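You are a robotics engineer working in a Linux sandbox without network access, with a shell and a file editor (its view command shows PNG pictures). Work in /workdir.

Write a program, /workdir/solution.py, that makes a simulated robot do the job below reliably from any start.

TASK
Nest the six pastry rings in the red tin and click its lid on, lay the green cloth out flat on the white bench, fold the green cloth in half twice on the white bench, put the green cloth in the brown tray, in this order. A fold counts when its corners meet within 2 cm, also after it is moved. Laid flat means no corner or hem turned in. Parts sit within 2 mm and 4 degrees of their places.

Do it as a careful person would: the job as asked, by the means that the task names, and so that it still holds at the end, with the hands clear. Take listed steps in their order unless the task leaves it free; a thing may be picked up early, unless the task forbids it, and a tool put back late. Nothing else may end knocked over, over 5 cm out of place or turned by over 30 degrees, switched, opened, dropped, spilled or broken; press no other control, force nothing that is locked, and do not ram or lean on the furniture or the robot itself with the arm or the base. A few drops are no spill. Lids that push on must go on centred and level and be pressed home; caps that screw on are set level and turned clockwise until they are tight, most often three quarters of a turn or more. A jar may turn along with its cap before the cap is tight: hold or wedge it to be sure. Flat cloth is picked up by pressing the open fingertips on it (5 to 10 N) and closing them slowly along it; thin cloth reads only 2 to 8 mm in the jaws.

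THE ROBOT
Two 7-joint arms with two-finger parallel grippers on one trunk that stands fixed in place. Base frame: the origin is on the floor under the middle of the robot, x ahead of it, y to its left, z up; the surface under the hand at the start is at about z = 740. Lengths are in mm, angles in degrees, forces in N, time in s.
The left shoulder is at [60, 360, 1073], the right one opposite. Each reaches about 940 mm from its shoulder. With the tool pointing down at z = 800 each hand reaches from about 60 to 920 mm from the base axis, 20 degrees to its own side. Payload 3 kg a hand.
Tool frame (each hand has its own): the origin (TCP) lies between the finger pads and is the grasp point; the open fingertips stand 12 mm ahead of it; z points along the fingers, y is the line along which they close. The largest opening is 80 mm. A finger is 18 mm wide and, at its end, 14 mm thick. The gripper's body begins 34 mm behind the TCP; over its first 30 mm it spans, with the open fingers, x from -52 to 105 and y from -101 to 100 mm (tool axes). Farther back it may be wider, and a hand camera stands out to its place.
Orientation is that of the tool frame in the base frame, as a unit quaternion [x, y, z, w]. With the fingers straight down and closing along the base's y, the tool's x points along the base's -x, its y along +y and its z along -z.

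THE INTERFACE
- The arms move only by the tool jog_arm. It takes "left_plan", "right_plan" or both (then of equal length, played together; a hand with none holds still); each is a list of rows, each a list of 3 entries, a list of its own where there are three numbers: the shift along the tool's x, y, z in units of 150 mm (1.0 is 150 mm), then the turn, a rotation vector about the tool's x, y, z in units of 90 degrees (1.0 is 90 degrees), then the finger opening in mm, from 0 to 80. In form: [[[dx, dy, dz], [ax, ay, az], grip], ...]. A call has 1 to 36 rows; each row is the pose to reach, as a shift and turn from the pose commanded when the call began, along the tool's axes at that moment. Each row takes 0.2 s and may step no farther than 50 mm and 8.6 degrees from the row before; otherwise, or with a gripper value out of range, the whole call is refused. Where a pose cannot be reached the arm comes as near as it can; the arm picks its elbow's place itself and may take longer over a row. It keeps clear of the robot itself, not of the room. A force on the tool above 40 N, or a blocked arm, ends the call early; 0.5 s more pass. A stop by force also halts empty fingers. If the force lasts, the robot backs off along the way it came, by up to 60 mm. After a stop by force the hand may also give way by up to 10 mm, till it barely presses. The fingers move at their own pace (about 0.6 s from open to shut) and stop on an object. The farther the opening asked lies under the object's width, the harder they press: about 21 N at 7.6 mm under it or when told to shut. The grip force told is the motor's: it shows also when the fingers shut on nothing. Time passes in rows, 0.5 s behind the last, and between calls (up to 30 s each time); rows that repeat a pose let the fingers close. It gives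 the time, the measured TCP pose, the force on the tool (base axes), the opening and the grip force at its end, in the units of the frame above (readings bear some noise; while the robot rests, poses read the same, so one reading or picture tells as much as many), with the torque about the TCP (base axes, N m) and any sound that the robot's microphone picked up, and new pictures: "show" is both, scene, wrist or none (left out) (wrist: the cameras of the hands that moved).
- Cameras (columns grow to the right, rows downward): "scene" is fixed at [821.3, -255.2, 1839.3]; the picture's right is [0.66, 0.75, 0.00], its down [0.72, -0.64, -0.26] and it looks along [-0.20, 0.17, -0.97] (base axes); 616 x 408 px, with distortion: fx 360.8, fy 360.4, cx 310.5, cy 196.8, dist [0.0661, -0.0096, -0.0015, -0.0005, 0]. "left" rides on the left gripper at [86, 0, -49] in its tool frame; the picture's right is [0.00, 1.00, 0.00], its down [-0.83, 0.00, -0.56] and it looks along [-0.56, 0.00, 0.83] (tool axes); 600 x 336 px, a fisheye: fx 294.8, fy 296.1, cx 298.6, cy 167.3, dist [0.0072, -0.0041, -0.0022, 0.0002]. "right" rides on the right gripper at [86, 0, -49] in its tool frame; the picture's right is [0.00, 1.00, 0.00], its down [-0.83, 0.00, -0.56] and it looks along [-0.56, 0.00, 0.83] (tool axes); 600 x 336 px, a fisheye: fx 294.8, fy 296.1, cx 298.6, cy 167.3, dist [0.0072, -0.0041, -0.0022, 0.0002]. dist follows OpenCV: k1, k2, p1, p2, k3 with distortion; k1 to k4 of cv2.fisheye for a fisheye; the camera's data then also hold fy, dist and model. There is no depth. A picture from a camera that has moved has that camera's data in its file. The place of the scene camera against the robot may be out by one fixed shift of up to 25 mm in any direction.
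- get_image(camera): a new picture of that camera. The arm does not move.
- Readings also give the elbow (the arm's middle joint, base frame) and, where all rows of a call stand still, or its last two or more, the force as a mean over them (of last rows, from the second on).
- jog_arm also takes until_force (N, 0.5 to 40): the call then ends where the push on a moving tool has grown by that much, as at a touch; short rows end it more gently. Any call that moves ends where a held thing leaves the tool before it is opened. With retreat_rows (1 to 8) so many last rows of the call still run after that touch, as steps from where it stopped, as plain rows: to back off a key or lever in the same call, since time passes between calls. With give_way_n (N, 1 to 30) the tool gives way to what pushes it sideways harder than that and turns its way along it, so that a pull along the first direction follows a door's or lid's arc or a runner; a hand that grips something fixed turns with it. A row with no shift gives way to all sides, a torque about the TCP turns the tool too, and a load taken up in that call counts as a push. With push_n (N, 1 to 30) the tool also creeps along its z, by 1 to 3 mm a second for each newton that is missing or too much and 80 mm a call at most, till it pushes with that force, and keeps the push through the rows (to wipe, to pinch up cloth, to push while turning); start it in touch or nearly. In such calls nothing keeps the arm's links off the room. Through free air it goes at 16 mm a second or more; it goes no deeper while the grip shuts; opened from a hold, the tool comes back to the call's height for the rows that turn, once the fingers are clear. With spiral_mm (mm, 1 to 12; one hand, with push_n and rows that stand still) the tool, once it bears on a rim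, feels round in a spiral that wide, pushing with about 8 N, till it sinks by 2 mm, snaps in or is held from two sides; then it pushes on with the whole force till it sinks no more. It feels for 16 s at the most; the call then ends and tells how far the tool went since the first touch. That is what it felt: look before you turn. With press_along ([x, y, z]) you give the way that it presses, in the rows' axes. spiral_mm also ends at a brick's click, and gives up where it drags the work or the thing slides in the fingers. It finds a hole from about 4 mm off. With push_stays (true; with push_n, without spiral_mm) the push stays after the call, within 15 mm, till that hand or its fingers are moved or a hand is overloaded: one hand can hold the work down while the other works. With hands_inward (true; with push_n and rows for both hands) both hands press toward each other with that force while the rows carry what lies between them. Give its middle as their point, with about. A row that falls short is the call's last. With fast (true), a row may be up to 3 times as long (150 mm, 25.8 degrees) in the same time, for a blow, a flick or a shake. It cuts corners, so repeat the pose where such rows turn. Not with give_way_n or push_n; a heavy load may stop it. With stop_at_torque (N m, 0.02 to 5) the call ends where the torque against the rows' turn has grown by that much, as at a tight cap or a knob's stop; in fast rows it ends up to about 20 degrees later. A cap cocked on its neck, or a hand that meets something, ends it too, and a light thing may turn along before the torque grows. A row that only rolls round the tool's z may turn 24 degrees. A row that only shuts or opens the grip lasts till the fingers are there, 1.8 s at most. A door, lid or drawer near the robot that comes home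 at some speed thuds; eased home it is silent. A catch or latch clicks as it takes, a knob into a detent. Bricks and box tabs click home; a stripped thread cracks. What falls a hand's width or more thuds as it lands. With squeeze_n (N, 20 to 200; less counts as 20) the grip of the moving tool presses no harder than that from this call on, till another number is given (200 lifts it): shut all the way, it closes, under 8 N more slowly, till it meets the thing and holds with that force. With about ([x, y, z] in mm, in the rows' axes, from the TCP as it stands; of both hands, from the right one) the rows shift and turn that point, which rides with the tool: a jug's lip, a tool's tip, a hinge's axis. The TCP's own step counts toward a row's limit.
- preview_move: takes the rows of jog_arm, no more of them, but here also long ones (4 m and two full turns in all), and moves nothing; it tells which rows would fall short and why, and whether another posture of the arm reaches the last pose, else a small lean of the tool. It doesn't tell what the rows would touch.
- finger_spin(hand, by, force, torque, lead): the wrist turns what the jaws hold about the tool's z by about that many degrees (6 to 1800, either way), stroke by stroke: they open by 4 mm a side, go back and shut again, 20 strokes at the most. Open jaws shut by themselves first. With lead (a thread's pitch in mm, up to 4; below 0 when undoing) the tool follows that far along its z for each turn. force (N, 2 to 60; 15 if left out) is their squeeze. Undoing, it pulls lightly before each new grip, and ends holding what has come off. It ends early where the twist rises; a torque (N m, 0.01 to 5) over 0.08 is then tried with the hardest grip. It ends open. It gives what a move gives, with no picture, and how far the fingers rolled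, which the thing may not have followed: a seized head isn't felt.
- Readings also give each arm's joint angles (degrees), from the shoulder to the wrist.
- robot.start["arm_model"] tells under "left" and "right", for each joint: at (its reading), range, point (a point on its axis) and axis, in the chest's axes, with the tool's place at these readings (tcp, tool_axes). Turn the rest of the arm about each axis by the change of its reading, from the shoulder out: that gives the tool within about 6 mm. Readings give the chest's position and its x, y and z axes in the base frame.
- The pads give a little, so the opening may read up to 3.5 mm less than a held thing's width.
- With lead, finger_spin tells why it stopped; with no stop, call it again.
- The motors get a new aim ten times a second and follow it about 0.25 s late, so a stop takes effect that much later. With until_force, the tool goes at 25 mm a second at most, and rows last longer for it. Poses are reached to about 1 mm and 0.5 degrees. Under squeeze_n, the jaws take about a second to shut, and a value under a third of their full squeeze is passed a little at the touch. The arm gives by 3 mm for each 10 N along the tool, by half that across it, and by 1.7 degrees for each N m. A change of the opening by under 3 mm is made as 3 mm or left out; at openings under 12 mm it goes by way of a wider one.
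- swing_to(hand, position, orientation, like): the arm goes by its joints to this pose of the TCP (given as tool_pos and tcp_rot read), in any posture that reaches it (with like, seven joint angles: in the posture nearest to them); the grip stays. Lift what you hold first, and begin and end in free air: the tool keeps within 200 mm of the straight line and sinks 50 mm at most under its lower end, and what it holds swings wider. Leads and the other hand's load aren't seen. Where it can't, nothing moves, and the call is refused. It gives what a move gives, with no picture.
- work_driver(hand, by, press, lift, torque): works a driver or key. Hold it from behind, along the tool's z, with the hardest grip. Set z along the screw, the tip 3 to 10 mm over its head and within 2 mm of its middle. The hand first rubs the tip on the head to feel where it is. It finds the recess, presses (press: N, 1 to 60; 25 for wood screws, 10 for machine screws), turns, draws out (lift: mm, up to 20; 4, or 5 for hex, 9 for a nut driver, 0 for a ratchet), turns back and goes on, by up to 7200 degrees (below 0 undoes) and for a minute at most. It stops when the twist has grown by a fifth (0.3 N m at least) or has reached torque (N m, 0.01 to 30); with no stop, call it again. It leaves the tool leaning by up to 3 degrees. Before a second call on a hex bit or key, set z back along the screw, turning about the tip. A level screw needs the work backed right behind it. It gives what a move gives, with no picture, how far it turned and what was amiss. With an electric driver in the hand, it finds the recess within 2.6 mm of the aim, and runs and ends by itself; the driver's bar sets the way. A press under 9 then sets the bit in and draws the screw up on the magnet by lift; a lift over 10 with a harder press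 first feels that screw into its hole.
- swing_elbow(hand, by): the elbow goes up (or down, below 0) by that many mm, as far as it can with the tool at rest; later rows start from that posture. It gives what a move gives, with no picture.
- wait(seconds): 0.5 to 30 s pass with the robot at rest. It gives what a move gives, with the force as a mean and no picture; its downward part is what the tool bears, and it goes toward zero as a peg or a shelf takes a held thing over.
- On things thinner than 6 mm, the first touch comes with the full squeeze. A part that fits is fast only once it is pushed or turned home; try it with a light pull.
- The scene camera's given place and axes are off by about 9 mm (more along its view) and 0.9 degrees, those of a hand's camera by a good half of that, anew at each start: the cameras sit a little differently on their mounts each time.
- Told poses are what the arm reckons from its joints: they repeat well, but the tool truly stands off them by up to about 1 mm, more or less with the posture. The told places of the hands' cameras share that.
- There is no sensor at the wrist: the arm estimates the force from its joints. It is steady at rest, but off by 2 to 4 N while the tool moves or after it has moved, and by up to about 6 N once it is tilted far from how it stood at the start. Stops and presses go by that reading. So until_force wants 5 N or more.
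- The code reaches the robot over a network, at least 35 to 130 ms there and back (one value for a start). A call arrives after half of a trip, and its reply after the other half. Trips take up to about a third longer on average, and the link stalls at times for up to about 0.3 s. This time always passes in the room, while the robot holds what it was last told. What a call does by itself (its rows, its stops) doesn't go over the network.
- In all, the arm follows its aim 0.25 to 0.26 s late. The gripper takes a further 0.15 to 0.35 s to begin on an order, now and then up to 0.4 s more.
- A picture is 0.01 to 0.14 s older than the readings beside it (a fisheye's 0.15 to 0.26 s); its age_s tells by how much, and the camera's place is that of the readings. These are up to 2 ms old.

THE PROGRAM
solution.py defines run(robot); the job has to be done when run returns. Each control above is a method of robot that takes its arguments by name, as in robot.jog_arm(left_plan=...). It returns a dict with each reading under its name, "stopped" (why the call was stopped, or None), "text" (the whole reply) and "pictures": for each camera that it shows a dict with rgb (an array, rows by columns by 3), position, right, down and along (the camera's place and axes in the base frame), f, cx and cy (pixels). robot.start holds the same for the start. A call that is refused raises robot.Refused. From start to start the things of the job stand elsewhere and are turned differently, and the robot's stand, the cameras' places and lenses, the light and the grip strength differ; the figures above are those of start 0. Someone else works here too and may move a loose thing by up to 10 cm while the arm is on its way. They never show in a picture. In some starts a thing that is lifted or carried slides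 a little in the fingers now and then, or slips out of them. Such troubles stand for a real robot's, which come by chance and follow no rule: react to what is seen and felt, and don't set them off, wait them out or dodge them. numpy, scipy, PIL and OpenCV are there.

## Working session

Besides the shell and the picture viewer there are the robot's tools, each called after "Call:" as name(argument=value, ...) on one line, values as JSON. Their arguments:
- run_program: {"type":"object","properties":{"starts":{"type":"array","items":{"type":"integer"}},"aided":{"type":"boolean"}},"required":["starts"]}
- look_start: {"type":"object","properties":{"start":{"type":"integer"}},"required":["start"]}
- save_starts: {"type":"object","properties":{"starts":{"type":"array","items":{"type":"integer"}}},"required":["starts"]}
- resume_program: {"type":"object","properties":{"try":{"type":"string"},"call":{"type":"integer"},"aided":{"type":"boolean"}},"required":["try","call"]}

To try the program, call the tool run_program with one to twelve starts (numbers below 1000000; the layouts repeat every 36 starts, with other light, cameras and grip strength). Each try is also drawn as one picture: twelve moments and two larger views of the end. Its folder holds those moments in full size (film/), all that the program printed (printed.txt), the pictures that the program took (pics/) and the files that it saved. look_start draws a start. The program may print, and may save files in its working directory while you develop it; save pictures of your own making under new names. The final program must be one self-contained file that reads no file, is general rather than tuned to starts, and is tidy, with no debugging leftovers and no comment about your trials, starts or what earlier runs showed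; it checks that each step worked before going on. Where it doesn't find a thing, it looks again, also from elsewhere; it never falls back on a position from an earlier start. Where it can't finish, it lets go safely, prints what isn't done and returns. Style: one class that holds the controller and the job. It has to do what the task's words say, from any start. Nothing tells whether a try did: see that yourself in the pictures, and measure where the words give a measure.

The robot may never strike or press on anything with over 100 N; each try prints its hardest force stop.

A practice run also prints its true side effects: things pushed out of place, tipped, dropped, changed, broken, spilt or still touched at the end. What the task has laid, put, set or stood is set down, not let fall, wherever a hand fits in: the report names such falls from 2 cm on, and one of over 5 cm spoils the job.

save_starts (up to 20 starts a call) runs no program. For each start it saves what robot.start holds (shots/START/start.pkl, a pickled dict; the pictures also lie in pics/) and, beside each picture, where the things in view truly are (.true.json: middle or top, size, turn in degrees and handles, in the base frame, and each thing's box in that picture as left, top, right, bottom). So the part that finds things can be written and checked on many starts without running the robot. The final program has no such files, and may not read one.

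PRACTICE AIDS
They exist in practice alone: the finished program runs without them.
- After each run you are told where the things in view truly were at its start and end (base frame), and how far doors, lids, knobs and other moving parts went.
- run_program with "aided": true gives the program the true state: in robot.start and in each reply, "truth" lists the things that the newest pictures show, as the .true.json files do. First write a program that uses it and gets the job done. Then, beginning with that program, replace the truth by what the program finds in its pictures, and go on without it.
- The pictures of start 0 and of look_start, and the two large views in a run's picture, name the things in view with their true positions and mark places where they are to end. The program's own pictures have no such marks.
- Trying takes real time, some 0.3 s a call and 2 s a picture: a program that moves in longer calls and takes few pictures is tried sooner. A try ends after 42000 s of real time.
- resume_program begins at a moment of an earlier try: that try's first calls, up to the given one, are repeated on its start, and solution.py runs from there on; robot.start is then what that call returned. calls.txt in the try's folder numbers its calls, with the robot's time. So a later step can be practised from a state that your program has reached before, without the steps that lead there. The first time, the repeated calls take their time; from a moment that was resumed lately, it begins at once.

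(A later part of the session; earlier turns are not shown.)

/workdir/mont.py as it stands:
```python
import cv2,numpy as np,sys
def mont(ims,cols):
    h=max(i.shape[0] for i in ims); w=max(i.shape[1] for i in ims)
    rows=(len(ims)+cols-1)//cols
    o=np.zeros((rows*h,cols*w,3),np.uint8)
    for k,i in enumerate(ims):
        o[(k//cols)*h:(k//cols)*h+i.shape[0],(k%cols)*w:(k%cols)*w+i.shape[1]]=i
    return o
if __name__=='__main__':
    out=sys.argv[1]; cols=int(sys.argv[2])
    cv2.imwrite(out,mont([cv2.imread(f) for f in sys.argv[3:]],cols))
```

```bash
cd /workdir && ls && cat build.sh && cat dev/g2.py && cat dev/queue.txt && cat dev/g0.py
```

```text
__pycache__
build.sh
dev
dump.py
mb.py
mc.py
mm.py
mont.py
mv.py
mz.py
mz2.py
pics
pk.py
runs
shots
sl.py
solution.py
src
start0
view
#!/bin/bash
cd /workdir
if [ -n "$1" ]; then cat src/[1-8]*.py dev/dev.py "$@" > solution.py; else cat src/*.py > solution.py; fi
python3 -m py_compile solution.py && date
def scoop(s,tips,line,op,inside,pitches,side=35,force=10.):
    back=-direction(line-90); c=pair_between(tips[LEFT],tips[RIGHT],line); c=c._replace(span=c.span-2*side,pitch=pitches[0])
    ps=s.pair_poses(ahead(c,op/2-inside-TIP*np.sin(np.radians(pitches[0]))*-1,0)); s.touch_down(ps)
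    gaps=[op]*3+list(np.linspace(op,0,int(op/4)+2))+[0,0]; pit=np.interp(gaps,[6,op],pitches[::-1])
    def plan(h):
        here=s.pose(h); out=[]
        for g,b,p in zip(gaps,[op]*4+gaps[3:],pit):
            q=turned(here,direction(line),p-pitches[0])
            pin=lambda q,g: q[:3]+tool_axes(q)@[0,np.sign(tool_axes(q)[:2,1]@back)*max(g,4)/2,TIP]
            q[:3]+=pin(here,op)-pin(q,b); r=s.rows(h,[q])[0]; r[2]=float(g); out.append(r)
        return out
    s.jog({h:plan(h) for h in HANDS},push_n=force); s.grip={h:0. for h in HANDS}
    say(s,'scoop',G(s),s.state['stopped'],stack(s),s.shoot(LEFT).n,s.shoot(RIGHT).n)
    return ahead(c,-inside,0)._replace(pitch=0)
def stow2(s,op,inside,pitches):
    s.find_tray(); pts=s.see_cloth(); tips,line=s.far_side(pts); c=pair_between(tips[LEFT],tips[RIGHT],line)
    shots=s.hover(s.pair_poses(c._replace(span=c.span-70)),pts,op); tips=s.seen_ends(shots,tips,line,-1,25)
    grasp=scoop(s,tips,line,op,inside,pitches)
    s.carry_cloth(ahead(grasp,8,TRAY_RIM_Z+32),speed=60); say(s,'lift',G(s),stack(s),s.shoot(LEFT).n)
    end=ahead(Pair(*s.tray.middle,0.,s.tray.axis,grasp.span),BREADTH/4-inside+4,0)
    s.carry_cloth(ahead(end,-120,TRAY_RIM_Z+32),speed=70); say(s,'mid',stack(s),s.shoot(LEFT).n)
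    s.carry_cloth(ahead(end,-50,TRAY_RIM_Z+20),ahead(end,0,TRAY_RIM_Z+6),speed=70,dwell=2); say(s,'in',stack(s),s.shoot(LEFT).n)
    s.fingers(HANDS,14,26,26); s.move({h:[shifted(s.pose(h),np.r_[12*direction(end.line-90),8])] for h in HANDS},speed=40); s.lift_hands(HANDS)
    say(s,'end',stack(s),s.shoot(LEFT).n)
def a(s): stow2(s,42.,24.,(5.,5.))
def b(s): stow2(s,42.,24.,(4.,15.))
def c(s): stow2(s,48.,31.,(4.,15.))
def run(robot):
    s=resumed(robot,27); k=variant('a'); print(k); guarded(s,lambda:globals()[k](s))
a b
def corner_views(s,tag,hand,tip,yaw0,views):
    s.park(OTHER[hand]); s.grip[hand]=80.; ns=[]
    for dy,tilt,z,d in views:
        yaw=yaw0+dy; m=s.bearing(hand,tip)-SIDE[hand]*45; yaw=m+wrap(yaw-m)
        p=pose_at(tip,z,yaw,tilt); p[:2]-=(tool_axes(p)@CAMERA)[:2]+d*direction(yaw)
        if s.slack(hand,p)<5: ns.append(0); continue
        ns.append(s.look_from(hand,p,z=808).n)
    s.go(hand,s.lean(hand,raised(s.pose(hand),860)))
    s.log('VIEWS',tag,hand,ns,tip,round(yaw0))
def stack(s):
    o=oc(s); d=np.linalg.norm(o[:,None]-o,axis=2); r=o[np.argsort(o[:,2])]
    k=[[round(q[0]-r[0,0]),round(q[1]-r[0,1]),round(q[2]-BENCH_Z)] for q in o]
    return f"{k} at {r[0,:2].round()} nn {np.sort(d,axis=1)[:,1].max():.0f} all {d.max():.0f} top {s.T['cloth']['top_z']-BENCH_Z:.0f}".replace(', ',',')
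def pairs(s):
    o=oc(s); d=np.linalg.norm(o[:,None]-o,axis=2)+np.eye(4)*999; a=int(np.argmax(o[:,0])); b=int(np.argmin(o[:,0])); out=[]
    for i in (a,b):
        j=int(d[i].argmin()); lo,hi=sorted((i,j),key=lambda k:o[k,2]); out.append(f"{o[lo,:2].round()} T-L {(o[hi]-o[lo]).round()} own{lo}")
    return ' '.join(out)+f" nn {d.min(axis=1).max():.0f}"
def mark(s,*a):
    s.log('MARK',*a)
    if getattr(s,'loud',0): print(f"[{s.state['clock']:.0f}]",*a)
V2=[(0,-12,800,85),(45,-12,800,85),(-45,-12,800,85),(0,25,815,10)]
def after(name,f):
    g=getattr(Dev,name)
    def h(s,*a,**k):
        r=g(s,*a,**k)
        if s.T: f(s,a,r)
        return r
    setattr(Dev,name,h)
def f2(s,a,r):
    mark(s,'fold2',stack(s)); o=oc(s); corner_views(s,'f2',LEFT,np.median(o[:,:2],axis=0),-45,V2)
after('spread',lambda s,a,r:(s.scene(),mark(s,'flat',own(s))))
after('fold_first',lambda s,a,r:mark(s,'fold1',pairs(s)))
after('fold_second',f2)
after('iron',lambda s,a,r:len(a[0])==2 and s.log('  ironed',stack(s)))
after('seen_ends',lambda s,a,r:s.log('  ends',r[LEFT],r[RIGHT],G(s),stack(s)))
after('stow',lambda s,a,r:mark(s,'stowed',stack(s)))
after('make_room',lambda s,a,r:s.log('MOUNT',[np.round(s.mount[h],2).tolist() for h in HANDS]))
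_lf=lies_folded
def lies_folded(p,n):
    r=_lf(p,n); log('   lies_folded',n,r,rs(fit_rectangle(p,snap=0))); return r
def whole(s):
    s.do(); s.scene()
    if s.T: mark(s,'end',stack(s)); print('end',stack(s))
```

```bash
cd /workdir && cat src/70_fold.py src/80_job.py src/90_run.py
```

```text
    # ------------------------------------------------------------ folding and stowing the cloth

    def end_poses(self, tips, line):
        """Poses on the bench at the corners of an end of the cloth, which lies ahead of this line."""
        return {hand: self.pinch_pose(hand, tips[hand] + CORNER_DEPTH * inward(line, hand), heading(inward(line, hand)))
                for hand in HANDS}

    def hem_poses(self, tips, line, forward, inside):
        """Poses on the bench that close square to a hem, so far ahead of it and so far inside its ends."""
        return {hand: pose_at(tips[hand] + forward * direction(line - 90) + inside * inward(line, hand, 90),
                              PRESS_Z, line - 90 - SIDE[hand] * 90, -8) for hand in HANDS}

    def can_fold(self, points):
        """Whether the flat cloth lies so that both hands can take its left end."""
        tips, line = rear_corners(points, 0.0)
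        return np.linalg.norm(tips[LEFT] - tips[RIGHT]) < BREADTH + 40 and all(
            self.slack(hand, pose) > 0 and self.is_free(pose[:2]) for hand, pose in self.end_poses(tips, line).items())

    def take_end(self, points):
        """Pinches the left end of the flat cloth at both corners and lifts it a little; gives the hands' span."""
        tips, line = rear_corners(points, 0.0)
        shots = self.hover(self.end_poses(tips, line), points, CORNER_OPENING)
        tips = {hand: corner_near(shots[hand], tips[hand], inward(line, hand), 25).tip for hand in HANDS}
        line = pair_between(tips[LEFT], tips[RIGHT], line).line
        self.pinch(self.end_poses(tips, line))
        grasp = self.as_held(Pair(0, 0, 0, line, 0, 45.0, 45.0))
        self.carry_cloth(ahead(grasp._replace(span=grasp.span - 5), 15, PRESS_Z + 60), speed=100)
        return grasp.span - 5

    def fold_first(self, points):
        """Hangs the flat cloth from its left end, lays the other end down and brings the held one over it.

        The held corners stay the same side up throughout, so that they come to lie flat.  The upper
        layer is set a little toward the robot, as it will take the shorter way round the second fold.
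        """
        hem = Pair(max(self.near_edge + 168, 590), 155.0, 0.0, 0.0, self.take_end(points))
        hang, half = LENGTH - 42, LENGTH / 2
        self.carry_cloth(ahead(hem, -75, BENCH_Z + hang + 45), speed=170, dwell=5)
        self.carry_cloth(ahead(hem, -75, BENCH_Z + hang + 23), ahead(hem, 90, BENCH_Z + hang - 44),
                         ahead(hem, half + 20, BENCH_Z + hang - half + 30), speed=120, dwell=3)
        tips = {hand: ahead(hem, -35, 0)[:2] - BREADTH / 2 * inward(hem.line, hand, 90) for hand in HANDS}

        def seen(hand, reach):
            return corner_near(self.shoot(hand), tips[hand], inward(hem.line, hand), reach, BENCH_Z + 3).tip

        def approach(*steps, **options):
            line = pair_between(tips[LEFT], tips[RIGHT], hem.line).line
            forward = direction(line - 90)
            poses = self.end_poses({hand: tips[hand] + 3 * forward - 7 * direction(line) for hand in HANDS}, line)
            apart = (poses[LEFT] - poses[RIGHT])[:2]
            excess = max(0.0, np.linalg.norm(apart) - hem.span - 1) * unit(apart)
            paths = {hand: [shifted(pose, np.r_[distance * forward - SIDE[hand] * excess / 2, height, -SIDE[hand] * toe])
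                            for distance, height, toe in steps] for hand, pose in poses.items()}
            self.check_hold(HANDS, self.move({hand: [self.lean(hand, pose) if pose[2] > 810 else pose for pose in path]
                                              for hand, path in paths.items()}, **options))

        error, run = seen(RIGHT, 80) - tips[RIGHT], half - INSET - 5
        tips = {hand: tips[hand] + error for hand in HANDS}
        approach((run, run + 5, 45), (run / 2, run / 2 + 12, 22), (15, 38, 0), speed=100, dwell=3)
        tips = {hand: seen(hand, 70) for hand in HANDS}
        approach((2, 26, 0), (0, 13, 0), speed=50, dwell=1)
        approach((0, 10, 0), dwell=1)
        self.cloth = np.array(ahead(hem, half / 2 - 35, 0)[:2])
        self.smooth_corners(LAYER, 8)

    def seen_ends(self, shots, tips, line, way, reach):
        """The corners of the folded cloth's near (1) or far (-1) side; the right one, on the first crease, stands higher."""
        found = {}
        for hand, height in ((LEFT, 3), (RIGHT, 8)):
            with suppress(Failed):
                found[hand] = corner_near(shots[hand], tips[hand], inward(line, hand, 90 - 45 * way), reach,
                                          BENCH_Z + height).tip
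        if not found:
            raise Failed("the corners of the cloth are not where they should be")
        shift = np.mean([found[hand] - tips[hand] for hand in found], axis=0)
        return {hand: found.get(hand, tips[hand] + shift) for hand in HANDS}

    def far_side(self, points):
        """The far corners of the folded cloth, and the heading of the line between them."""
        tips, line = rear_corners(points, 270.0)
        return {hand: tips[OTHER[hand]] for hand in HANDS}, line - 180

    def fold_second(self, points):
        """Turns the far half of the halved cloth over onto the near half, like a page, and irons its hem open."""
        (far, line), base = self.far_side(points), rear_corners(points, 90.0)[0]
        line = heading(sum(far[hand] - base[hand] for hand in HANDS)) + 90
        back = direction(line + 90)
        shots = self.hover(self.hem_poses(far, line, -48, 18), points, 64.0)
        taking = self.hem_poses(self.seen_ends(shots, far, line, -1, 25), line, -48, 18)
        self.pinch(taking, dict.fromkeys(HANDS, back))
        start = {hand: self.pose(hand)[:2] for hand in HANDS}
        for steps in (((0.15, 34), (0.5, 72), (0.8, 44)), ((0.97, 24),), ((1.0, 20),)):
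            ends = self.hem_poses(base, line, 72, 16)
            self.check_hold(HANDS, self.move(
                {hand: [pose_at(start[hand] + share * (end[:2] - start[hand]), PRESS_Z + height, *end[3:])
                        for share, height in steps] for hand, end in ends.items()}, speed=80, dwell=3))
            if steps[-1][0] < 1:
                base = self.seen_ends({hand: self.shoot(hand) for hand in HANDS}, base, line, 1, 45)
        self.fingers(HANDS, 15, 30, 40, 40)
        self.lift_hands(HANDS, 50)
        for inside in (130, 85):
            self.iron(self.hem_poses(base, line, inside, 26), back)
        self.cloth = sum(base.values()) / 2 - BREADTH / 4 * back

    def fold_cloth(self):
        """Spreads the cloth and folds it twice, anew if a fold turns out badly; gives its outline."""
        folds = 0
        for _ in range(16):
            try:
                points = self.see_cloth() if folds else self.spread()
                if folds and not lies_folded(points, folds):
                    folds = 0
                elif folds == 2:
                    return points
                else:
                    (self.fold_second if folds else self.fold_first)(points)
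                    folds += 1
            except Failed:
                self.put_down()
        raise Failed("the folds do not come out even")

    def stow(self, points):
        """Takes the folded cloth by its far crease and draws it over the rim into the tray, which stands beyond."""
        (tips, line), opening, inside = self.far_side(points), 36.0, 25.0

        def at_crease():
            crease = pair_between(tips[LEFT], tips[RIGHT], line)
            return crease._replace(span=crease.span - 70, pitch=11.0)

        shots = self.hover(self.pair_poses(ahead(at_crease(), opening / 2 - inside, 0)._replace(pitch=0)), points, opening)
        tips = self.seen_ends(shots, tips, line, -1, 25)
        self.pinch(self.pair_poses(ahead(at_crease(), opening / 2 - inside - 2, 0)),
                   dict.fromkeys(HANDS, -direction(line - 90)))
        grasp = ahead(at_crease(), -inside, 0)._replace(pitch=0)
        self.carry_cloth(ahead(grasp, 8, TRAY_RIM_Z + 35), speed=60)
        end = ahead(Pair(*self.tray.middle, 0.0, self.tray.axis, grasp.span), BREADTH / 4 - inside - 8, 0)
        end = end._replace(x=min(end.x, 835.0))
        self.carry_cloth(ahead(end, -120, TRAY_RIM_Z + 35), ahead(end, -50, TRAY_RIM_Z + 20),
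                         ahead(end, 0, TRAY_RIM_Z + 8), speed=70, dwell=2)
        self.fingers(HANDS, 14, 26, 26)
        self.move({hand: [shifted(self.pose(hand), np.r_[12 * direction(end.line - 90), 8])] for hand in HANDS}, speed=40)
        self.lift_hands(HANDS)
        self.cloth = self.tray.middle

    def cloth_to_tray(self):
        """Folds the cloth, fetches the tray and puts the cloth in it."""
        points = self.fold_cloth()
        far = np.sort(points[:, 0])[-40:].mean()
        self.slide_tray(np.array([far + TRAY[1] / 2 + 22, fit_rectangle(points).middle[1] - 22]), 90.0)
        self.stow(self.see_cloth())

    # ------------------------------------------------------------ the job

    def let_go(self):
        """Sets down whatever the hands hold."""
        for hand in HANDS:
            self.put_aside(hand)
        if self.work is not None:
            self.put_down()

    def do(self):
        """Does the job, puts the tray and the tin back, and prints what is not done."""
        steps = (("nesting the rings and closing the tin", self.fill_tin),
                 ("making room for the cloth", self.make_room),
                 ("folding the cloth and putting it in the tray", self.cloth_to_tray),
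                 ("putting the tray back", lambda: self.slide_tray(*self.tray_home)),
                 ("putting the tin back", lambda: self.slide_tin(self.tin_home)))
        for name, step in steps:
            try:
                step()
            except Failed as failure:
                print(f"Not done: {name}, because {failure}.")
                with suppress(Failed):
                    self.let_go()
                if self.tray_home is None:
                    print("Not done: folding the cloth and putting it in the tray.")
                    break
        for hand in HANDS:
            with suppress(Failed):
                self.park(hand)


def run(robot):
    Job(robot).do()
```

Call:
resume_program(try="091_start27", call=486, aided=true)

```text
start 27: the program ran to its end; ended at 926 s after 18 calls; force stops 3, the hardest at 48 N; side effects: shift tray was pushed out of place; picture: runs/092_start27/film.png
truly, at the start (base frame, mm): red tin middle [520.0, 266.0, 750.0], turned -20.0 degrees; purple pastry ring middle [623.0, 287.0, 755.0], turned 5.0 degrees; green pastry ring middle [376.0, 263.0, 755.0], turned -68.0 degrees; yellow pastry ring middle [446.0, 399.0, 755.0], turned -130.0 degrees; orange pastry ring middle [666.0, 416.0, 755.0], turned 42.0 degrees; pink pastry ring middle [537.0, 479.0, 755.0], turned 57.0 degrees; teal pastry ring middle [602.0, 146.0, 755.0], turned 48.0 degrees; red tin lid middle [747.0, 204.0, 764.0], turned -171.0 degrees; green cloth middle [585.0, -75.0, 760.0], its own corners [[497.0, 20.0, 741.0], [618.0, -23.0, 741.0], [642.0, -65.0, 760.0], [501.0, -171.0, 742.0]], 22% lying open; white bench top [660.0, -10.0, 740.0], turned -90.0 degrees; shift tray top [520.0, -410.0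, 744.0], turned -90.0 degrees; brown tray middle [520.0, -410.0, 755.0], turned -90.0 degrees
truly, at the end (base frame, mm): red tin middle [523.0, 465.0, 750.0], turned -26.0 degrees; red tin lid middle [523.0, 465.0, 774.0], turned -176.0 degrees; green cloth middle [492.0, 81.0, 744.0], its own corners [[437.0, 208.0, 754.0], [420.0, 205.0, 741.0], [420.0, 202.0, 743.0], [420.0, 212.0, 745.0]], 25% lying open; white bench top [660.0, -10.0, 740.0], turned -90.0 degrees; shift tray top [715.0, 66.0, 744.0], turned 4.0 degrees; brown tray middle [715.0, 66.0, 755.0], turned 4.0 degrees
a
scoop gaps 0.0 0.0 None [[17,3,14],[0,0,1],[0,-3,3],[0,7,5]] at [421. 205.] nn 20 all 22 top 26 8 9
FAILED the cloth slipped
```

Call:
resume_program(try="091_start27", call=486, aided=true)

```text
start 27: the program ran to its end; ended at 924 s after 18 calls; force stops 0; side effects: shift tray was pushed out of place; dough cloth is still touched; picture: runs/093_start27/film.png
truly, at the start (base frame, mm): red tin middle [520.0, 266.0, 750.0], turned -20.0 degrees; purple pastry ring middle [623.0, 287.0, 755.0], turned 5.0 degrees; green pastry ring middle [376.0, 263.0, 755.0], turned -68.0 degrees; yellow pastry ring middle [446.0, 399.0, 755.0], turned -130.0 degrees; orange pastry ring middle [666.0, 416.0, 755.0], turned 42.0 degrees; pink pastry ring middle [537.0, 479.0, 755.0], turned 57.0 degrees; teal pastry ring middle [602.0, 146.0, 755.0], turned 48.0 degrees; red tin lid middle [747.0, 204.0, 764.0], turned -171.0 degrees; green cloth middle [585.0, -75.0, 760.0], its own corners [[497.0, 20.0, 741.0], [618.0, -23.0, 741.0], [642.0, -65.0, 760.0], [501.0, -171.0, 742.0]], 22% lying open; white bench top [660.0, -10.0, 740.0], turned -90.0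 degrees; shift tray top [520.0, -410.0, 744.0], turned -90.0 degrees; brown tray middle [520.0, -410.0, 755.0], turned -90.0 degrees
truly, at the end (base frame, mm): red tin middle [523.0, 465.0, 750.0], turned -26.0 degrees; red tin lid middle [523.0, 465.0, 774.0], turned -176.0 degrees; green cloth middle [496.0, 75.0, 749.0], its own corners [[437.0, 196.0, 754.0], [420.0, 198.0, 741.0], [420.0, 195.0, 744.0], [420.0, 205.0, 746.0]], 24% lying open; white bench top [660.0, -10.0, 740.0], turned -90.0 degrees; shift tray top [718.0, 67.0, 744.0], turned 5.0 degrees; brown tray middle [718.0, 67.0, 755.0], turned 5.0 degrees
b
scoop gaps 0.0 2.2 None [[17,3,13],[0,0,1],[0,-3,3],[0,7,5]] at [423. 205.] nn 19 all 21 top 27 8 9
FAILED the cloth slipped
```

```bash
cd /workdir && cat mv.py; cat runs/092_start27/log.txt | tail -30; cat runs/093_start27/log.txt | tail -30; ls runs/092_start27 runs/092_start27/pics
```

```text
import sys,glob,cv2,pickle,numpy as np
from mont import mont
# mv.py RUN cols items : N = picture, mN = map
d=sorted(glob.glob(f'runs/{sys.argv[1]}*'))[-1]; ims=[]
for n in sys.argv[3:]:
    dd=d
    if ':' in n: dd,n=n.split(':'); dd=sorted(glob.glob(f'runs/*{dd}'))[-1]
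    if n[0]=='m': im=cv2.imread(f'{dd}/m{int(n[1:]):03d}.jpg')[30:340,20:520]
    else:
        f=glob.glob(f'{dd}/p{int(n):03d}_*.pkl')[0]; im=np.ascontiguousarray(pickle.load(open(f,'rb'))[0]['rgb'][...,::-1])
        im=cv2.resize(im[10:345,120:560],(407,310)) if 'scene' in f else cv2.resize(im,(500,280),interpolation=cv2.INTER_AREA)
    im=np.ascontiguousarray(im); cv2.putText(im,n,(3,14),0,.5,(0,255,255),1); ims.append(im)
cv2.imwrite('view/a.png',mont(ims,int(sys.argv[2])))
[905s p2] find_tray mid [743.3  51.5] ax 90 L [317.2 315.8] B [252.3 252.6] rough 8 blunt 14 true [748.0, 53.0, 755.0]
[907s p3] cloth_outline area 44 (412,-43 a106 b2) (581,-54 a91 b4) (604,186 a91 b6) (425,207 a89 b3)
      mid [505.6  74. ] ax 86 L [241.5 250.8] B [180.3 169.9] rough 11 blunt 4
      own [[443,205,754],[425,201,741],[425,198,743],[426,208,745]] nn 19 all 23 open 0.25 top 757
   corner p4 left NOT FOUND near [604.  186.1]
   corner p5 right [574.  -48.7] moved [-7.4  5.6] true-seen [-131.   253.7] z754 a84
[917s p6]   ends [596.6 191.7] [574.  -48.7] gaps 42.0 42.0 [[18,4,14],[0,0,1],[0,-3,3],[1,7,5]] at [425. 201.] nn 19 all 23 top 17
[920s p6] touch left z 787.1 Fz 4 right z 783.3 Fz 1
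[924s p6] pinch left [574.6 156.9 784.6 -94.4 -11.8  -4.5] Fz 8 gap 0.0 right [555.1  -4.8 758.1  83.5 -11.9   4.9] Fz 8 gap 0.0
[924s p9] scoop gaps 0.0 0.0 None [[17,3,14],[0,0,1],[0,-3,3],[0,7,5]] at [421. 205.] nn 20 all 22 top 26 8 9
[926s p9] FAILED the cloth slipped
[926s p9] END real 39
[905s p2] find_tray mid [743.4  51.6] ax 90 L [317.7 315.9] B [252.1 252.5] rough 9 blunt 14 true [748.0, 53.0, 755.0]
[907s p3] cloth_outline area 44 (412,-44 a102 b1) (581,-54 a92 b3) (606,193 a88 b5) (425,209 a85 b5)
      mid [505.6  76. ] ax 86 L [248.  253.3] B [182.  169.1] rough 9 blunt 5
      own [[443,205,754],[425,201,741],[425,198,743],[426,208,745]] nn 19 all 23 open 0.25 top 757
   corner p4 left NOT FOUND near [605.7 192.6]
   corner p5 right [572.5 -48.5] moved [-8.   5.6] true-seen [-129.5  253.5] z754 a86
[915s p6]   ends [597.7 198.2] [572.5 -48.5] gaps 42.0 42.0 [[18,4,14],[0,0,1],[0,-3,3],[1,7,5]] at [425. 201.] nn 19 all 23 top 17
[918s p6] touch left z 786.7 Fz 4 right z 783.5 Fz 0
[922s p6] pinch left [576.1 165.2 785.9 -92.3 -11.5 -14.9] Fz 8 gap 0.0 right [555.3  -5.  758.3  81.  -11.9  15.3] Fz 10 gap 2.2
[922s p9] scoop gaps 0.0 2.2 None [[17,3,13],[0,0,1],[0,-3,3],[0,7,5]] at [423. 205.] nn 19 all 21 top 27 8 9
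[924s p9] FAILED the cloth slipped
[924s p9] END real 49
runs/092_start27:
calls.txt
film
film.png
log.txt
m003.jpg
m004.jpg
m005.jpg
p001_scene.pkl
p002_right.pkl
p003_right.pkl
p004_left.pkl
p005_right.pkl
p006_scene.pkl
p007_scene.pkl
p008_left.pkl
p009_right.pkl
pics
printed.txt
solution.py

runs/092_start27/pics:
540_right.json
540_right.png
541_scene.json
541_scene.png
543_right.json
543_right.png
545_right.json
545_right.png
549_left.json
549_left.png
550_right.json
550_right.png
551_scene.json
551_scene.png
555_scene.json
555_scene.png
556_left.json
556_left.png
557_right.json
557_right.png
```

```bash
cd /workdir && cat src/60_cloth.py
```

```text
    # ------------------------------------------------------------ seeing the cloth

    def cloth_outline(self, shots):
        """The cloth's outline in some pictures, and the points at which their view cuts it off."""
        mask, seen = colour_map(shots, "cloth")
        mask[:, int(to_cells([0, self.left_edge - 15])[0]):] = 0
        points = border(mask)
        if points is None:
            return None, []
        clear = cv2.erode(seen.astype(np.uint8), disc(9)).astype(np.float32)
        return points, points[sample(clear, to_cells(points)) < 0.5]

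    def see_cloth(self, height=450.0):
        """The whole outline of the cloth as it lies, with the hands off it."""
        spots = [self.cloth] + [self.work + [dx, dy] for dy in (0, -350, 300) for dx in (-100, 150)]
        for xy in spots:
            shots = []
            for _ in range(4):
                hand = RIGHT if xy[1] < 130 else LEFT
                self.park(OTHER[hand])
                self.grip[hand] = 80.0
                shots.append(self.look_from(hand, self.view_pose(hand, xy, height)))
                points, cut = self.cloth_outline(shots)
                if points is None:
                    break
                self.cloth = points.mean(axis=0)
                if not len(cut) or len(shots) == 4:
                    return points
                xy = (self.cloth + nearest(cut, cut.mean(axis=0))) / 2
        raise Failed("the cloth is not found")

    def is_free(self, xy):
        """Whether fingers can press here: on the bench, clear of the tin and of the tray's rim."""
        return (xy[0] > self.near_edge + 10 and abs(depth_in(self.tray.corners, xy)) > 28
                and np.linalg.norm(xy - self.places["tin"][:2]) > 90)

    # ------------------------------------------------------------ handling the cloth

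    def lean(self, hand, pose):
        """This pose, leaning no more than the arm's reach calls for."""
        pivot = across(direction(self.bearing(hand, pose)))
        poses = [turned(pose, pivot, -angle) for angle in (0, 8, 16, 24, 32, 40, 50, 60, -10, -20)]
        return max((pose for pose in poses if pose is poses[0] or underside(pose) > BENCH_Z + 14),
                   key=lambda pose: min(self.slack(hand, pose), 18))

    def pinch_pose(self, hand, xy, yaw, best_tilt=0.0):
        """A pose within reach that has both fingertips on the bench, either side of a line along the yaw."""
        middle = self.bearing(hand, xy) - SIDE[hand] * 45
        yaw = middle + wrap(yaw - middle)
        return max((pose_at(xy, PRESS_Z, yaw, tilt) for tilt in (best_tilt, 0, 8, -8, 16, -15, 24)),
                   key=lambda pose: min(self.slack(hand, pose), self.slack(hand, raised(pose, 840)), 10))

    def corner_pose(self, hand, corner, depth=CORNER_DEPTH):
        return self.pinch_pose(hand, corner.tip + depth * corner.inward, heading(corner.inward))

    def can_pinch(self, hand, corner):
        pose = self.corner_pose(hand, corner)
        return self.is_free(pose[:2]) and self.slack(hand, pose) > 3

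    def pair_poses(self, pair):
        poses = {}
        for hand, toe in ((LEFT, pair.left_toe), (RIGHT, pair.right_toe)):
            xy = np.array(pair[:2]) + SIDE[hand] * pair.span / 2 * direction(pair.line)
            pose = pose_at(xy, pair.z, pair.line - 90 - SIDE[hand] * toe, splay(pair.span))
            poses[hand] = turned(pose, direction(pair.line), pair.pitch)
        return poses

    def as_held(self, like):
        """A pair like this one, but placed where the hands are."""
        left, right = self.pose(LEFT)[:3], self.pose(RIGHT)[:3]
        return Pair(*(left + right) / 2, 90 + wrap(heading(left - right) - 90), np.linalg.norm((left - right)[:2]), *like[5:])

    def rub(self, openings, ways=None, force=7.5):
        """Presses the fingertips on the cloth and takes them slowly along it to these openings.

        Given a level direction for each, the hands follow it by half of what their fingers close,
        so that the rest of the cloth stays where it is.
        """
        def plan(hand):
            now = min(self.gap(hand), 80)
            gaps = [self.grip[hand]] * 3 + [*np.linspace(now, openings[hand], count)] + [openings[hand]] * 2
            way = np.r_[ways[hand] if ways else (0, 0), 0] @ tool_axes(self.pose(hand)) / 300
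            return [[(way * (max(now, 4) - max(before, 4))).tolist(), [0, 0, 0], float(gap)]
                    for before, gap in zip([now] * 4 + gaps[3:], gaps)]

        count = 2 + int(max(abs(self.gap(hand) - openings[hand]) for hand in openings) / (4 if ways else 9))
        for push in ({"push_n": force}, {}, {}):        # fingers that jam on the bench go on without the push
            self.jog({hand: plan(hand) for hand in openings}, **push)
            if not self.state["stopped"]:
                break
            self.grip.update({hand: min(self.gap(hand), 80) for hand in openings})
        self.grip.update(openings)

    def touch_down(self, poses):
        """From above these poses, sets the open fingertips on the cloth."""
        def descend(height, **options):
            return self.move({hand: [raised(pose, PRESS_Z + height)] for hand, pose in poses.items()}, **options)

        if not descend(34, speed=150, dwell=2):
            raise Failed("the hands did not get to the cloth")
        if descend(12, until_force=8):
            descend(-4, speed=10, until_force=5)

    def pinch(self, poses, ways=None):
        self.touch_down(poses)
        bare = [hand for hand in poses if self.pose(hand)[2] < PRESS_Z + 0.9]
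        if bare and len(poses) == 1:        # both fingers stand beside the cloth, and would jam on the bench
            self.go(bare[0], raised(self.pose(bare[0]), PRESS_Z + 1.5), dwell=1)
            self.fingers(bare, *np.linspace(self.grip[bare[0]], 0, 7), 0, 0)
        else:
            self.rub({hand: 0.0 for hand in poses}, ways, 10.0 if ways else 7.5)
        if not all(LEAST_GAP < self.gap(hand) < 25 for hand in poses):
            self.move({hand: [shifted(self.pose(hand), 6 * UP)] for hand in poses}, speed=40)
            self.fingers(poses, 20, 40, 40)
            self.lift_hands(poses)
            raise Failed("a pinch missed the cloth")

    def pinch_corner(self, hand, corner, clear=840.0):
        """Pinches a corner, if need be farther in and wider."""
        for depth, opening in ((CORNER_DEPTH, CORNER_OPENING), (42, 60.0), (56, 76.0)):
            pose = self.corner_pose(hand, corner, depth)
            self.grip[hand] = opening
            self.travel(hand, raised(pose, clear), z=clear)
            with suppress(Failed):
                return self.pinch({hand: pose})
        raise Failed("a pinch missed the cloth")

    def hover(self, poses, points, opening):
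        """Takes both hands above these poses, checks that the cloth still has this outline, and gives their pictures."""
        apart = 70 * unit((poses[LEFT] - poses[RIGHT])[:2])
        for hand in sorted(HANDS, key=lambda hand: SIDE[hand] * self.pose(hand)[1]):
            self.grip[hand] = opening
            self.travel(hand, self.lean(hand, raised(shifted(poses[hand], SIDE[hand] * apart), 880)))
        self.move({hand: [raised(pose, 840)] for hand, pose in poses.items()}, dwell=2)
        shots = {hand: self.shoot(hand) for hand in HANDS}
        if any(has_moved(shot, points) for shot in shots.values()):
            raise Failed("the cloth has been moved")
        return shots

    def lift_hands(self, hands, by=70.0):
        self.move({hand: [self.lean(hand, shifted(self.pose(hand), by * UP))] for hand in hands}, speed=120)

    def holding(self):
        """The hands that hold cloth."""
        return [hand for hand in HANDS if self.grip[hand] < 5 and self.gap(hand) > LEAST_GAP]

    def check_hold(self, hands, arrived=True):
        if set(hands) - set(self.holding()):
            raise Failed("the cloth slipped")
        if not arrived:
            raise Failed("the hands were held up")

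    def move_pair(self, *pairs, **options):
        """Takes both hands through some pairs of poses; tells whether they got there."""
        stations = [self.as_held(pairs[0])]
        for pair in pairs:
            count = 1 + int(abs(pair.line - stations[-1].line) / 12)
            stations += [Pair(*row) for row in np.linspace(stations[-1], pair, count + 1)[1:]]
        poses = [self.pair_poses(station) for station in stations[1:]]
        return self.move({hand: [self.lean(hand, pose[hand]) for pose in poses] for hand in HANDS}, **options)

    def carry_cloth(self, *pairs, stops=False, **options):
        self.check_hold(HANDS, self.move_pair(*pairs, **options) or stops)

    def stretch(self, pair):
        """Goes to a pair's place and takes the hands apart, to its span or until the cloth is taut; gives the span."""
        self.carry_cloth(pair._replace(span=min(self.as_held(pair).span, pair.span - 20) - 15), dwell=2)
        self.carry_cloth(pair, speed=14, until_force=5, stops=True)
        return self.as_held(pair).span - (15 if self.state["stopped"] else 0)

    def lay(self, end, way, hang):
        """Lays down what hangs this far from both hands, which go forward (1) or back (-1) to the end."""
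        def before(distance, height):
            return ahead(end, -way * distance, BENCH_Z + height)

        self.carry_cloth(before(hang + RUN_UP, hang + 45), speed=180, dwell=4, stops=True)
        self.carry_cloth(before(hang + RUN_UP - 30, hang + RUN_UP / 4 - 13), before(hang - 55, hang - 42),
                         before(30, 45), before(0, TIP + 10), speed=120, dwell=1)
        self.cloth = np.array(before(hang / 2, 0)[:2])

    def iron(self, poses, way):
        """Unrolls a flap: at each pose one finger pins the cloth while the other, a little raised, strokes this way."""
        poses = {hand: turned(pose, across(way), -1.5) for hand, pose in poses.items()}
        self.grip.update(dict.fromkeys(poses, 0.0))
        self.move({hand: [raised(pose, PRESS_Z + 48)] for hand, pose in poses.items()}, speed=150, dwell=2)
        self.touch_down(poses)
        self.rub(dict.fromkeys(poses, 80.0), dict.fromkeys(poses, -way), 10.0)
        self.lift_hands(poses, 40)

    def smooth_corners(self, under=0.0, stroke=14.0):
        """Lets go of two corners, with so much cloth under them, and strokes them outward."""
        poses = {hand: shifted(self.pinch_pose(hand, self.pose(hand)[:2], self.pose(hand)[3]), (1 + under) * UP)
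                 for hand in HANDS}
        self.move({hand: [shifted(pose, 6 * UP), pose] for hand, pose in poses.items()}, speed=20)
        self.fingers(HANDS, 16, 32, 48, 48)
        self.move({hand: [shifted(pose, -stroke * direction(pose[3]))] for hand, pose in poses.items()}, speed=30)
        self.lift_hands(HANDS)

    def put_down(self):
        """Lowers whatever cloth the hands hold onto the work place, and frees them."""
        hands = self.holding()
        empty = [hand for hand in HANDS if hand not in hands]
        if empty:
            self.fingers(empty, 40)
        if len(hands) == 1:
            self.park(empty[0])
        if hands:
            poses = {hand: self.pose(hand) for hand in hands}
            shift = self.work - np.mean([pose[:2] for pose in poses.values()], axis=0)
            top = max(900, *(pose[2] for pose in poses.values()))
            self.move({hand: [self.lean(hand, pose_at(pose[:2] + by, z, pose[3]))
                              for by, z in ((0, top), (shift, top), (shift, 790))] for hand, pose in poses.items()})
            self.fingers(hands, 40, 40)
            self.cloth = self.work
        low = [hand for hand in HANDS if self.pose(hand)[2] < SAFE_Z]
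        if low:
            self.lift_hands(low, 90)

    # ------------------------------------------------------------ spreading the cloth

    def trail(self, hand, length):
        """Hangs the cloth from a hand and lays its lower end out on the bench; gives where that should be."""
        side, middle = SIDE[hand], np.array([min(self.work[0], 580), np.clip(self.work[1] + 40, -35, 35)])

        def at(offset, height):
            return self.lean(hand, pose_at(middle + [0, side * offset], BENCH_Z + height, -side * 80))

        here = self.pose(hand)
        self.check_hold([hand], self.go(hand, self.lean(hand, raised(here, max(here[2], 860))),
                                        at(-150, length + 20), dwell=4))
        self.check_hold([hand], self.go(hand, at(20, length - 130), at(0.93 * length - 150, 0.31 * length)))
        return middle - [0, side * 70]

    def take_tail(self, hand):
        """The other hand trails the cloth; this one pinches its free end, which is a corner."""
        length, away = DIAGONAL, np.array([0.0, SIDE[hand]])
        for _ in range(3):
            self.park(hand)
            expected = self.trail(OTHER[hand], length)
            self.grip[hand] = 80.0
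            points = self.cloth_outline([self.look_from(hand, self.view_pose(hand, expected, 330))])[0]
            short = 300 if points is None else expected @ away - (points @ away).max()
            if short < 150:
                break
            length -= 0.7 * short
        else:
            raise Failed("the end of the cloth is not found")
        tip = points[np.argmax(points @ away)]
        ends = [corner for corner in find_corners(points) if (tip - corner.tip) @ away < 25
                and corner.inward @ away < -0.3] or [SimpleNamespace(tip=tip, inward=-away, flaw=0)]
        self.pinch_corner(hand, min(ends, key=lambda corner: corner.flaw - corner.tip @ away / 2))

    def take_anywhere(self, points, attempt):
        """Pinches the cloth at what looks most like a corner, on later attempts elsewhere."""
        middle = points.mean(axis=0)
        spots = sorted(find_corners(points), key=lambda corner: 4 * corner.flaw - np.linalg.norm(corner.tip - middle))[:3]
        spots += [SimpleNamespace(tip=xy - [CORNER_DEPTH, 0], inward=direction(0))
                  for xy in (middle, *(points[::40] + middle) / 2) if depth_in(points, xy) > 20]
        options = [(hand, spot) for spot in spots for hand in [RIGHT if spot.tip[1] < 40 else LEFT]
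                   if self.can_pinch(hand, spot)]
        if not options:
            raise Failed("the cloth is out of reach")
        hand, spot = options[attempt % len(options)]
        self.park(OTHER[hand])
        self.pinch_corner(hand, spot, clear=860)

    def hand_over(self, hand):
        """Both hands hold the cloth; the other one lets go, close by this one."""
        other, here = OTHER[hand], self.pose(hand)
        beside = pose_at(here[:2] - [0, SIDE[hand] * 300], here[2] + 90, self.pose(other)[3])
        self.go(other, self.lean(other, beside))
        self.fingers([other], 20, 40, 40)
        self.lift_hands([other])

    def lay_by_diagonal(self, at_corner):
        """From the hold of one hand, finds two opposite corners and lays the cloth down folded between them."""
        end = Pair(self.work[0] - 150, self.work[1] + 40, 0.0, 90.0, DIAGONAL - 37)
        for turn in range(int(at_corner), 5):
            hand = OTHER[self.holding()[0]]
            self.take_tail(hand)
            if turn:
                span = self.stretch(end._replace(x=self.work[0] + 40, z=BENCH_Z + 380))
                if span > LENGTH - 10 * turn:
                    self.lay(end._replace(span=span), -1, 305)
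                    return self.smooth_corners()
            self.hand_over(hand)
            self.check_hold([hand])
        raise Failed("the cloth is tangled")

    def landing(self, edge, over):
        """How the cloth is laid by an edge: where the hands end, which way they go, and how much hangs from them."""
        toe, way = 90 + 45 * edge.way, -edge.way if over else edge.way
        if edge.short:
            return Pair(self.work[0] - 15, 272.0, 0.0, 0.0, BREADTH - 56, toe, toe), way, LENGTH - 42
        middle = Pair(*self.work, 0.0, 90.0, LENGTH - 58, toe, toe)
        return ahead(middle, way * (BREADTH / 2 - (55 if over else INSET)), 0.0), way, BREADTH - 42

    def can_take(self, edge):
        """Whether both hands can pinch an edge, and then lay the cloth by it."""
        end, way, hang = self.landing(edge, False)
        first = self.pair_poses(ahead(end, -way * (hang + RUN_UP - 30), BENCH_Z + hang))
        return abs(wrap(edge.line - end.line, 180)) < (35 if edge.short else 58) and all(
            self.can_pinch(hand, edge.corners[hand]) and self.slack(hand, self.lean(hand, first[hand])) > 0
            for hand in HANDS)

    def upper_edge(self, points):
        """Of a cloth folded along its diagonal, the long edge whose hem is seen to run on over the other layer."""
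        edges = crossing_edges(points)
        if not edges:
            return None
        spot = edges[0].notch + 30 * np.mean([edge.onward for edge in edges], axis=0)
        hand = RIGHT if spot[1] < 60 else LEFT
        self.park(OTHER[hand])
        shots = [self.look_from(hand, self.view_pose(hand, spot, 170, yaw)) for yaw in (0, -SIDE[hand] * 165)]
        seams = [sum(seam_contrast(shot, edge.notch + 10 * edge.onward, edge.onward) for shot in shots)
                 for edge in edges]
        edge = edges[np.argmax(seams)]
        return edge if (len(edges) > 1 or seams[0] > 0.06) and self.can_take(edge) else None

    def choose_edge(self, points, held):
        """The edge to take next, or None, and whether to turn the cloth over by it.

        Corners straighten while they hang free, so the edge with the best ones is taken, but not
        over and over; `held` tells where the hands let go each time.  A corner that stays turned
        in lies under the cloth, and can be opened once that is turned over.
        """
        share = area(points) / (LENGTH * BREADTH)
        if share < 0.64:
            return (self.upper_edge(points) if share > 0.38 and len(held) < 2 else None), False
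        edges = [edge for edge in open_edges(points) if self.can_take(edge)]
        tucks = [corner.tip for corner in turned_corners(points) if held and np.linalg.norm(corner.tip - held[-1]) > 330]
        if tucks or len(held) == 4:
            return min((edge for edge in edges if not edge.short), default=None, key=lambda edge: edge.flaw + sum(
                100 * (np.linalg.norm(tip - edge.middle) < 330) for tip in tucks)), True
        return min(edges, default=None, key=lambda edge: edge.flaw + 10 * edge.short + sum(
            weight * (np.linalg.norm(xy - edge.middle) < 130) for weight, xy in zip((14, 30), held[::-1]))), False

    def lay_by_edge(self, edge, points, over):
        """Hangs the cloth from the corners of an edge and lays it out, the same side up or turned over."""
        self.hover({hand: self.corner_pose(hand, edge.corners[hand]) for hand in HANDS}, points, CORNER_OPENING)
        for hand in sorted(HANDS, key=lambda hand: edge.corners[hand].flaw):
            self.pinch_corner(hand, edge.corners[hand])
        self.lift_hands(HANDS, 90)
        end, way, hang = self.landing(edge, over)
        middle = ahead(end, -way * (hang / 2 + 50), BENCH_Z + hang + 80)
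        self.carry_cloth(self.as_held(middle)._replace(x=self.work[0], y=self.work[1], z=BENCH_Z + 280, line=edge.line))
        self.lay(end._replace(span=self.stretch(middle)), way, hang)
        if over:
            self.fingers(HANDS, 15, 30, 40, 40)
            self.lift_hands(HANDS)
        else:
            self.smooth_corners()
        return np.array(end[:2])

    def open_corner(self, corner):
        """Irons a corner outward, which opens it if it lies turned in on top."""
        hand = RIGHT if corner.tip[1] < self.cloth[1] else LEFT
        self.park(OTHER[hand])
        for inside in (2 * corner.size + 30, max(2 * corner.size - 12, 42)):
            xy = corner.tip - inside * corner.way
            pose = max((self.pinch_pose(hand, xy, heading(corner.way) + turn) for turn in (90, -90)), key=lambda pose: (
                min(self.slack(hand, shifted(pose, 40 * corner.way)), 10), -abs(pose[3] - self.pose(hand)[3])))
            if self.slack(hand, shifted(pose, 40 * corner.way)) > 0 and self.is_free(xy + 40 * corner.way):
                self.travel(hand, raised(pose, PRESS_Z + 48), z=PRESS_Z + 48)
                self.iron({hand: pose}, corner.way)

    def spread(self):
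        """Works on the cloth until it lies flat, its long sides along the bench; gives its outline."""
        held, ironed, mishaps = [], False, 0
        for _ in range(40):
            try:
                at_corner = len(self.holding()) == 1
                if not at_corner:
                    points = self.see_cloth()
                    if lies_flat(points) and self.can_fold(points):
                        return points
                    if turned_corners(points) and not ironed:
                        ironed = True
                        for corner in turned_corners(points):
                            self.open_corner(corner)
                        continue
                    edge, over = self.choose_edge(points, held) if len(held) < 8 else (None, False)
                    if edge is not None:
                        held, ironed = held + [self.lay_by_edge(edge, points, over)], False
                        continue
                    self.take_anywhere(points, mishaps)
                held, ironed = [], False
                self.lay_by_diagonal(at_corner)
            except Failed:
                mishaps += 1
                if len(self.holding()) != 1 or mishaps % 3 == 0:
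                    self.put_down()
        raise Failed("the cloth does not come to lie flat")
```

```bash
cd /workdir && tail -14 runs/092_start27/calls.txt | cut -c1-400; tail -12 runs/093_start27/calls.txt | cut -c1-400; grep -n "touch\|pinch" runs/091_start27/log.txt; python3 mv.py 092 2 4 5 8 9
```

```text
491 907.5 s get_image
492 910.8 s jog_arm
493 914.7 s jog_arm
494 916.9 s jog_arm
495 917.1 s get_image
496 917.2 s get_image
497 917.6 s get_image
498 919.1 s jog_arm
499 920.2 s jog_arm
500 924.2 s jog_arm
501 924.3 s get_image
502 924.5 s get_image
503 924.7 s get_image
504 926.1 s jog_arm
493 913.8 s jog_arm
494 915.2 s jog_arm
495 915.4 s get_image
496 915.6 s get_image
497 915.9 s get_image
498 917.4 s jog_arm
499 918.5 s jog_arm
500 922.5 s jog_arm
501 922.6 s get_image
502 922.8 s get_image
503 922.9 s get_image
504 924.4 s jog_arm
7:[788s p5] touch left z 757.7 Fz 1 right z 756.3 Fz 3
8:[794s p5] pinch left [722.  169.5 756.9 -93.8  -7.9   0.4] Fz 11 gap 5.3 right [715.6 -21.5 756.1  86.4  -8.1  -0.2] Fz 10 gap 4.4
15:[821s p11] touch left z 759.6 Fz 1 right z 759.7 Fz 2
17:[835s p12] touch left z 759.4 Fz -0 right z 757.6 Fz 2
35:[916s p26] touch left z 773.4 Fz 2 right z 772.2 Fz 0
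36:[920s p26] pinch left [571.1 151.4 759.3 -95.4 -11.6 -11.2] Fz 8 gap 2.2 right [549.4  -7.1 757.3  80.2 -11.8  11. ] Fz 10 gap 5.1
```

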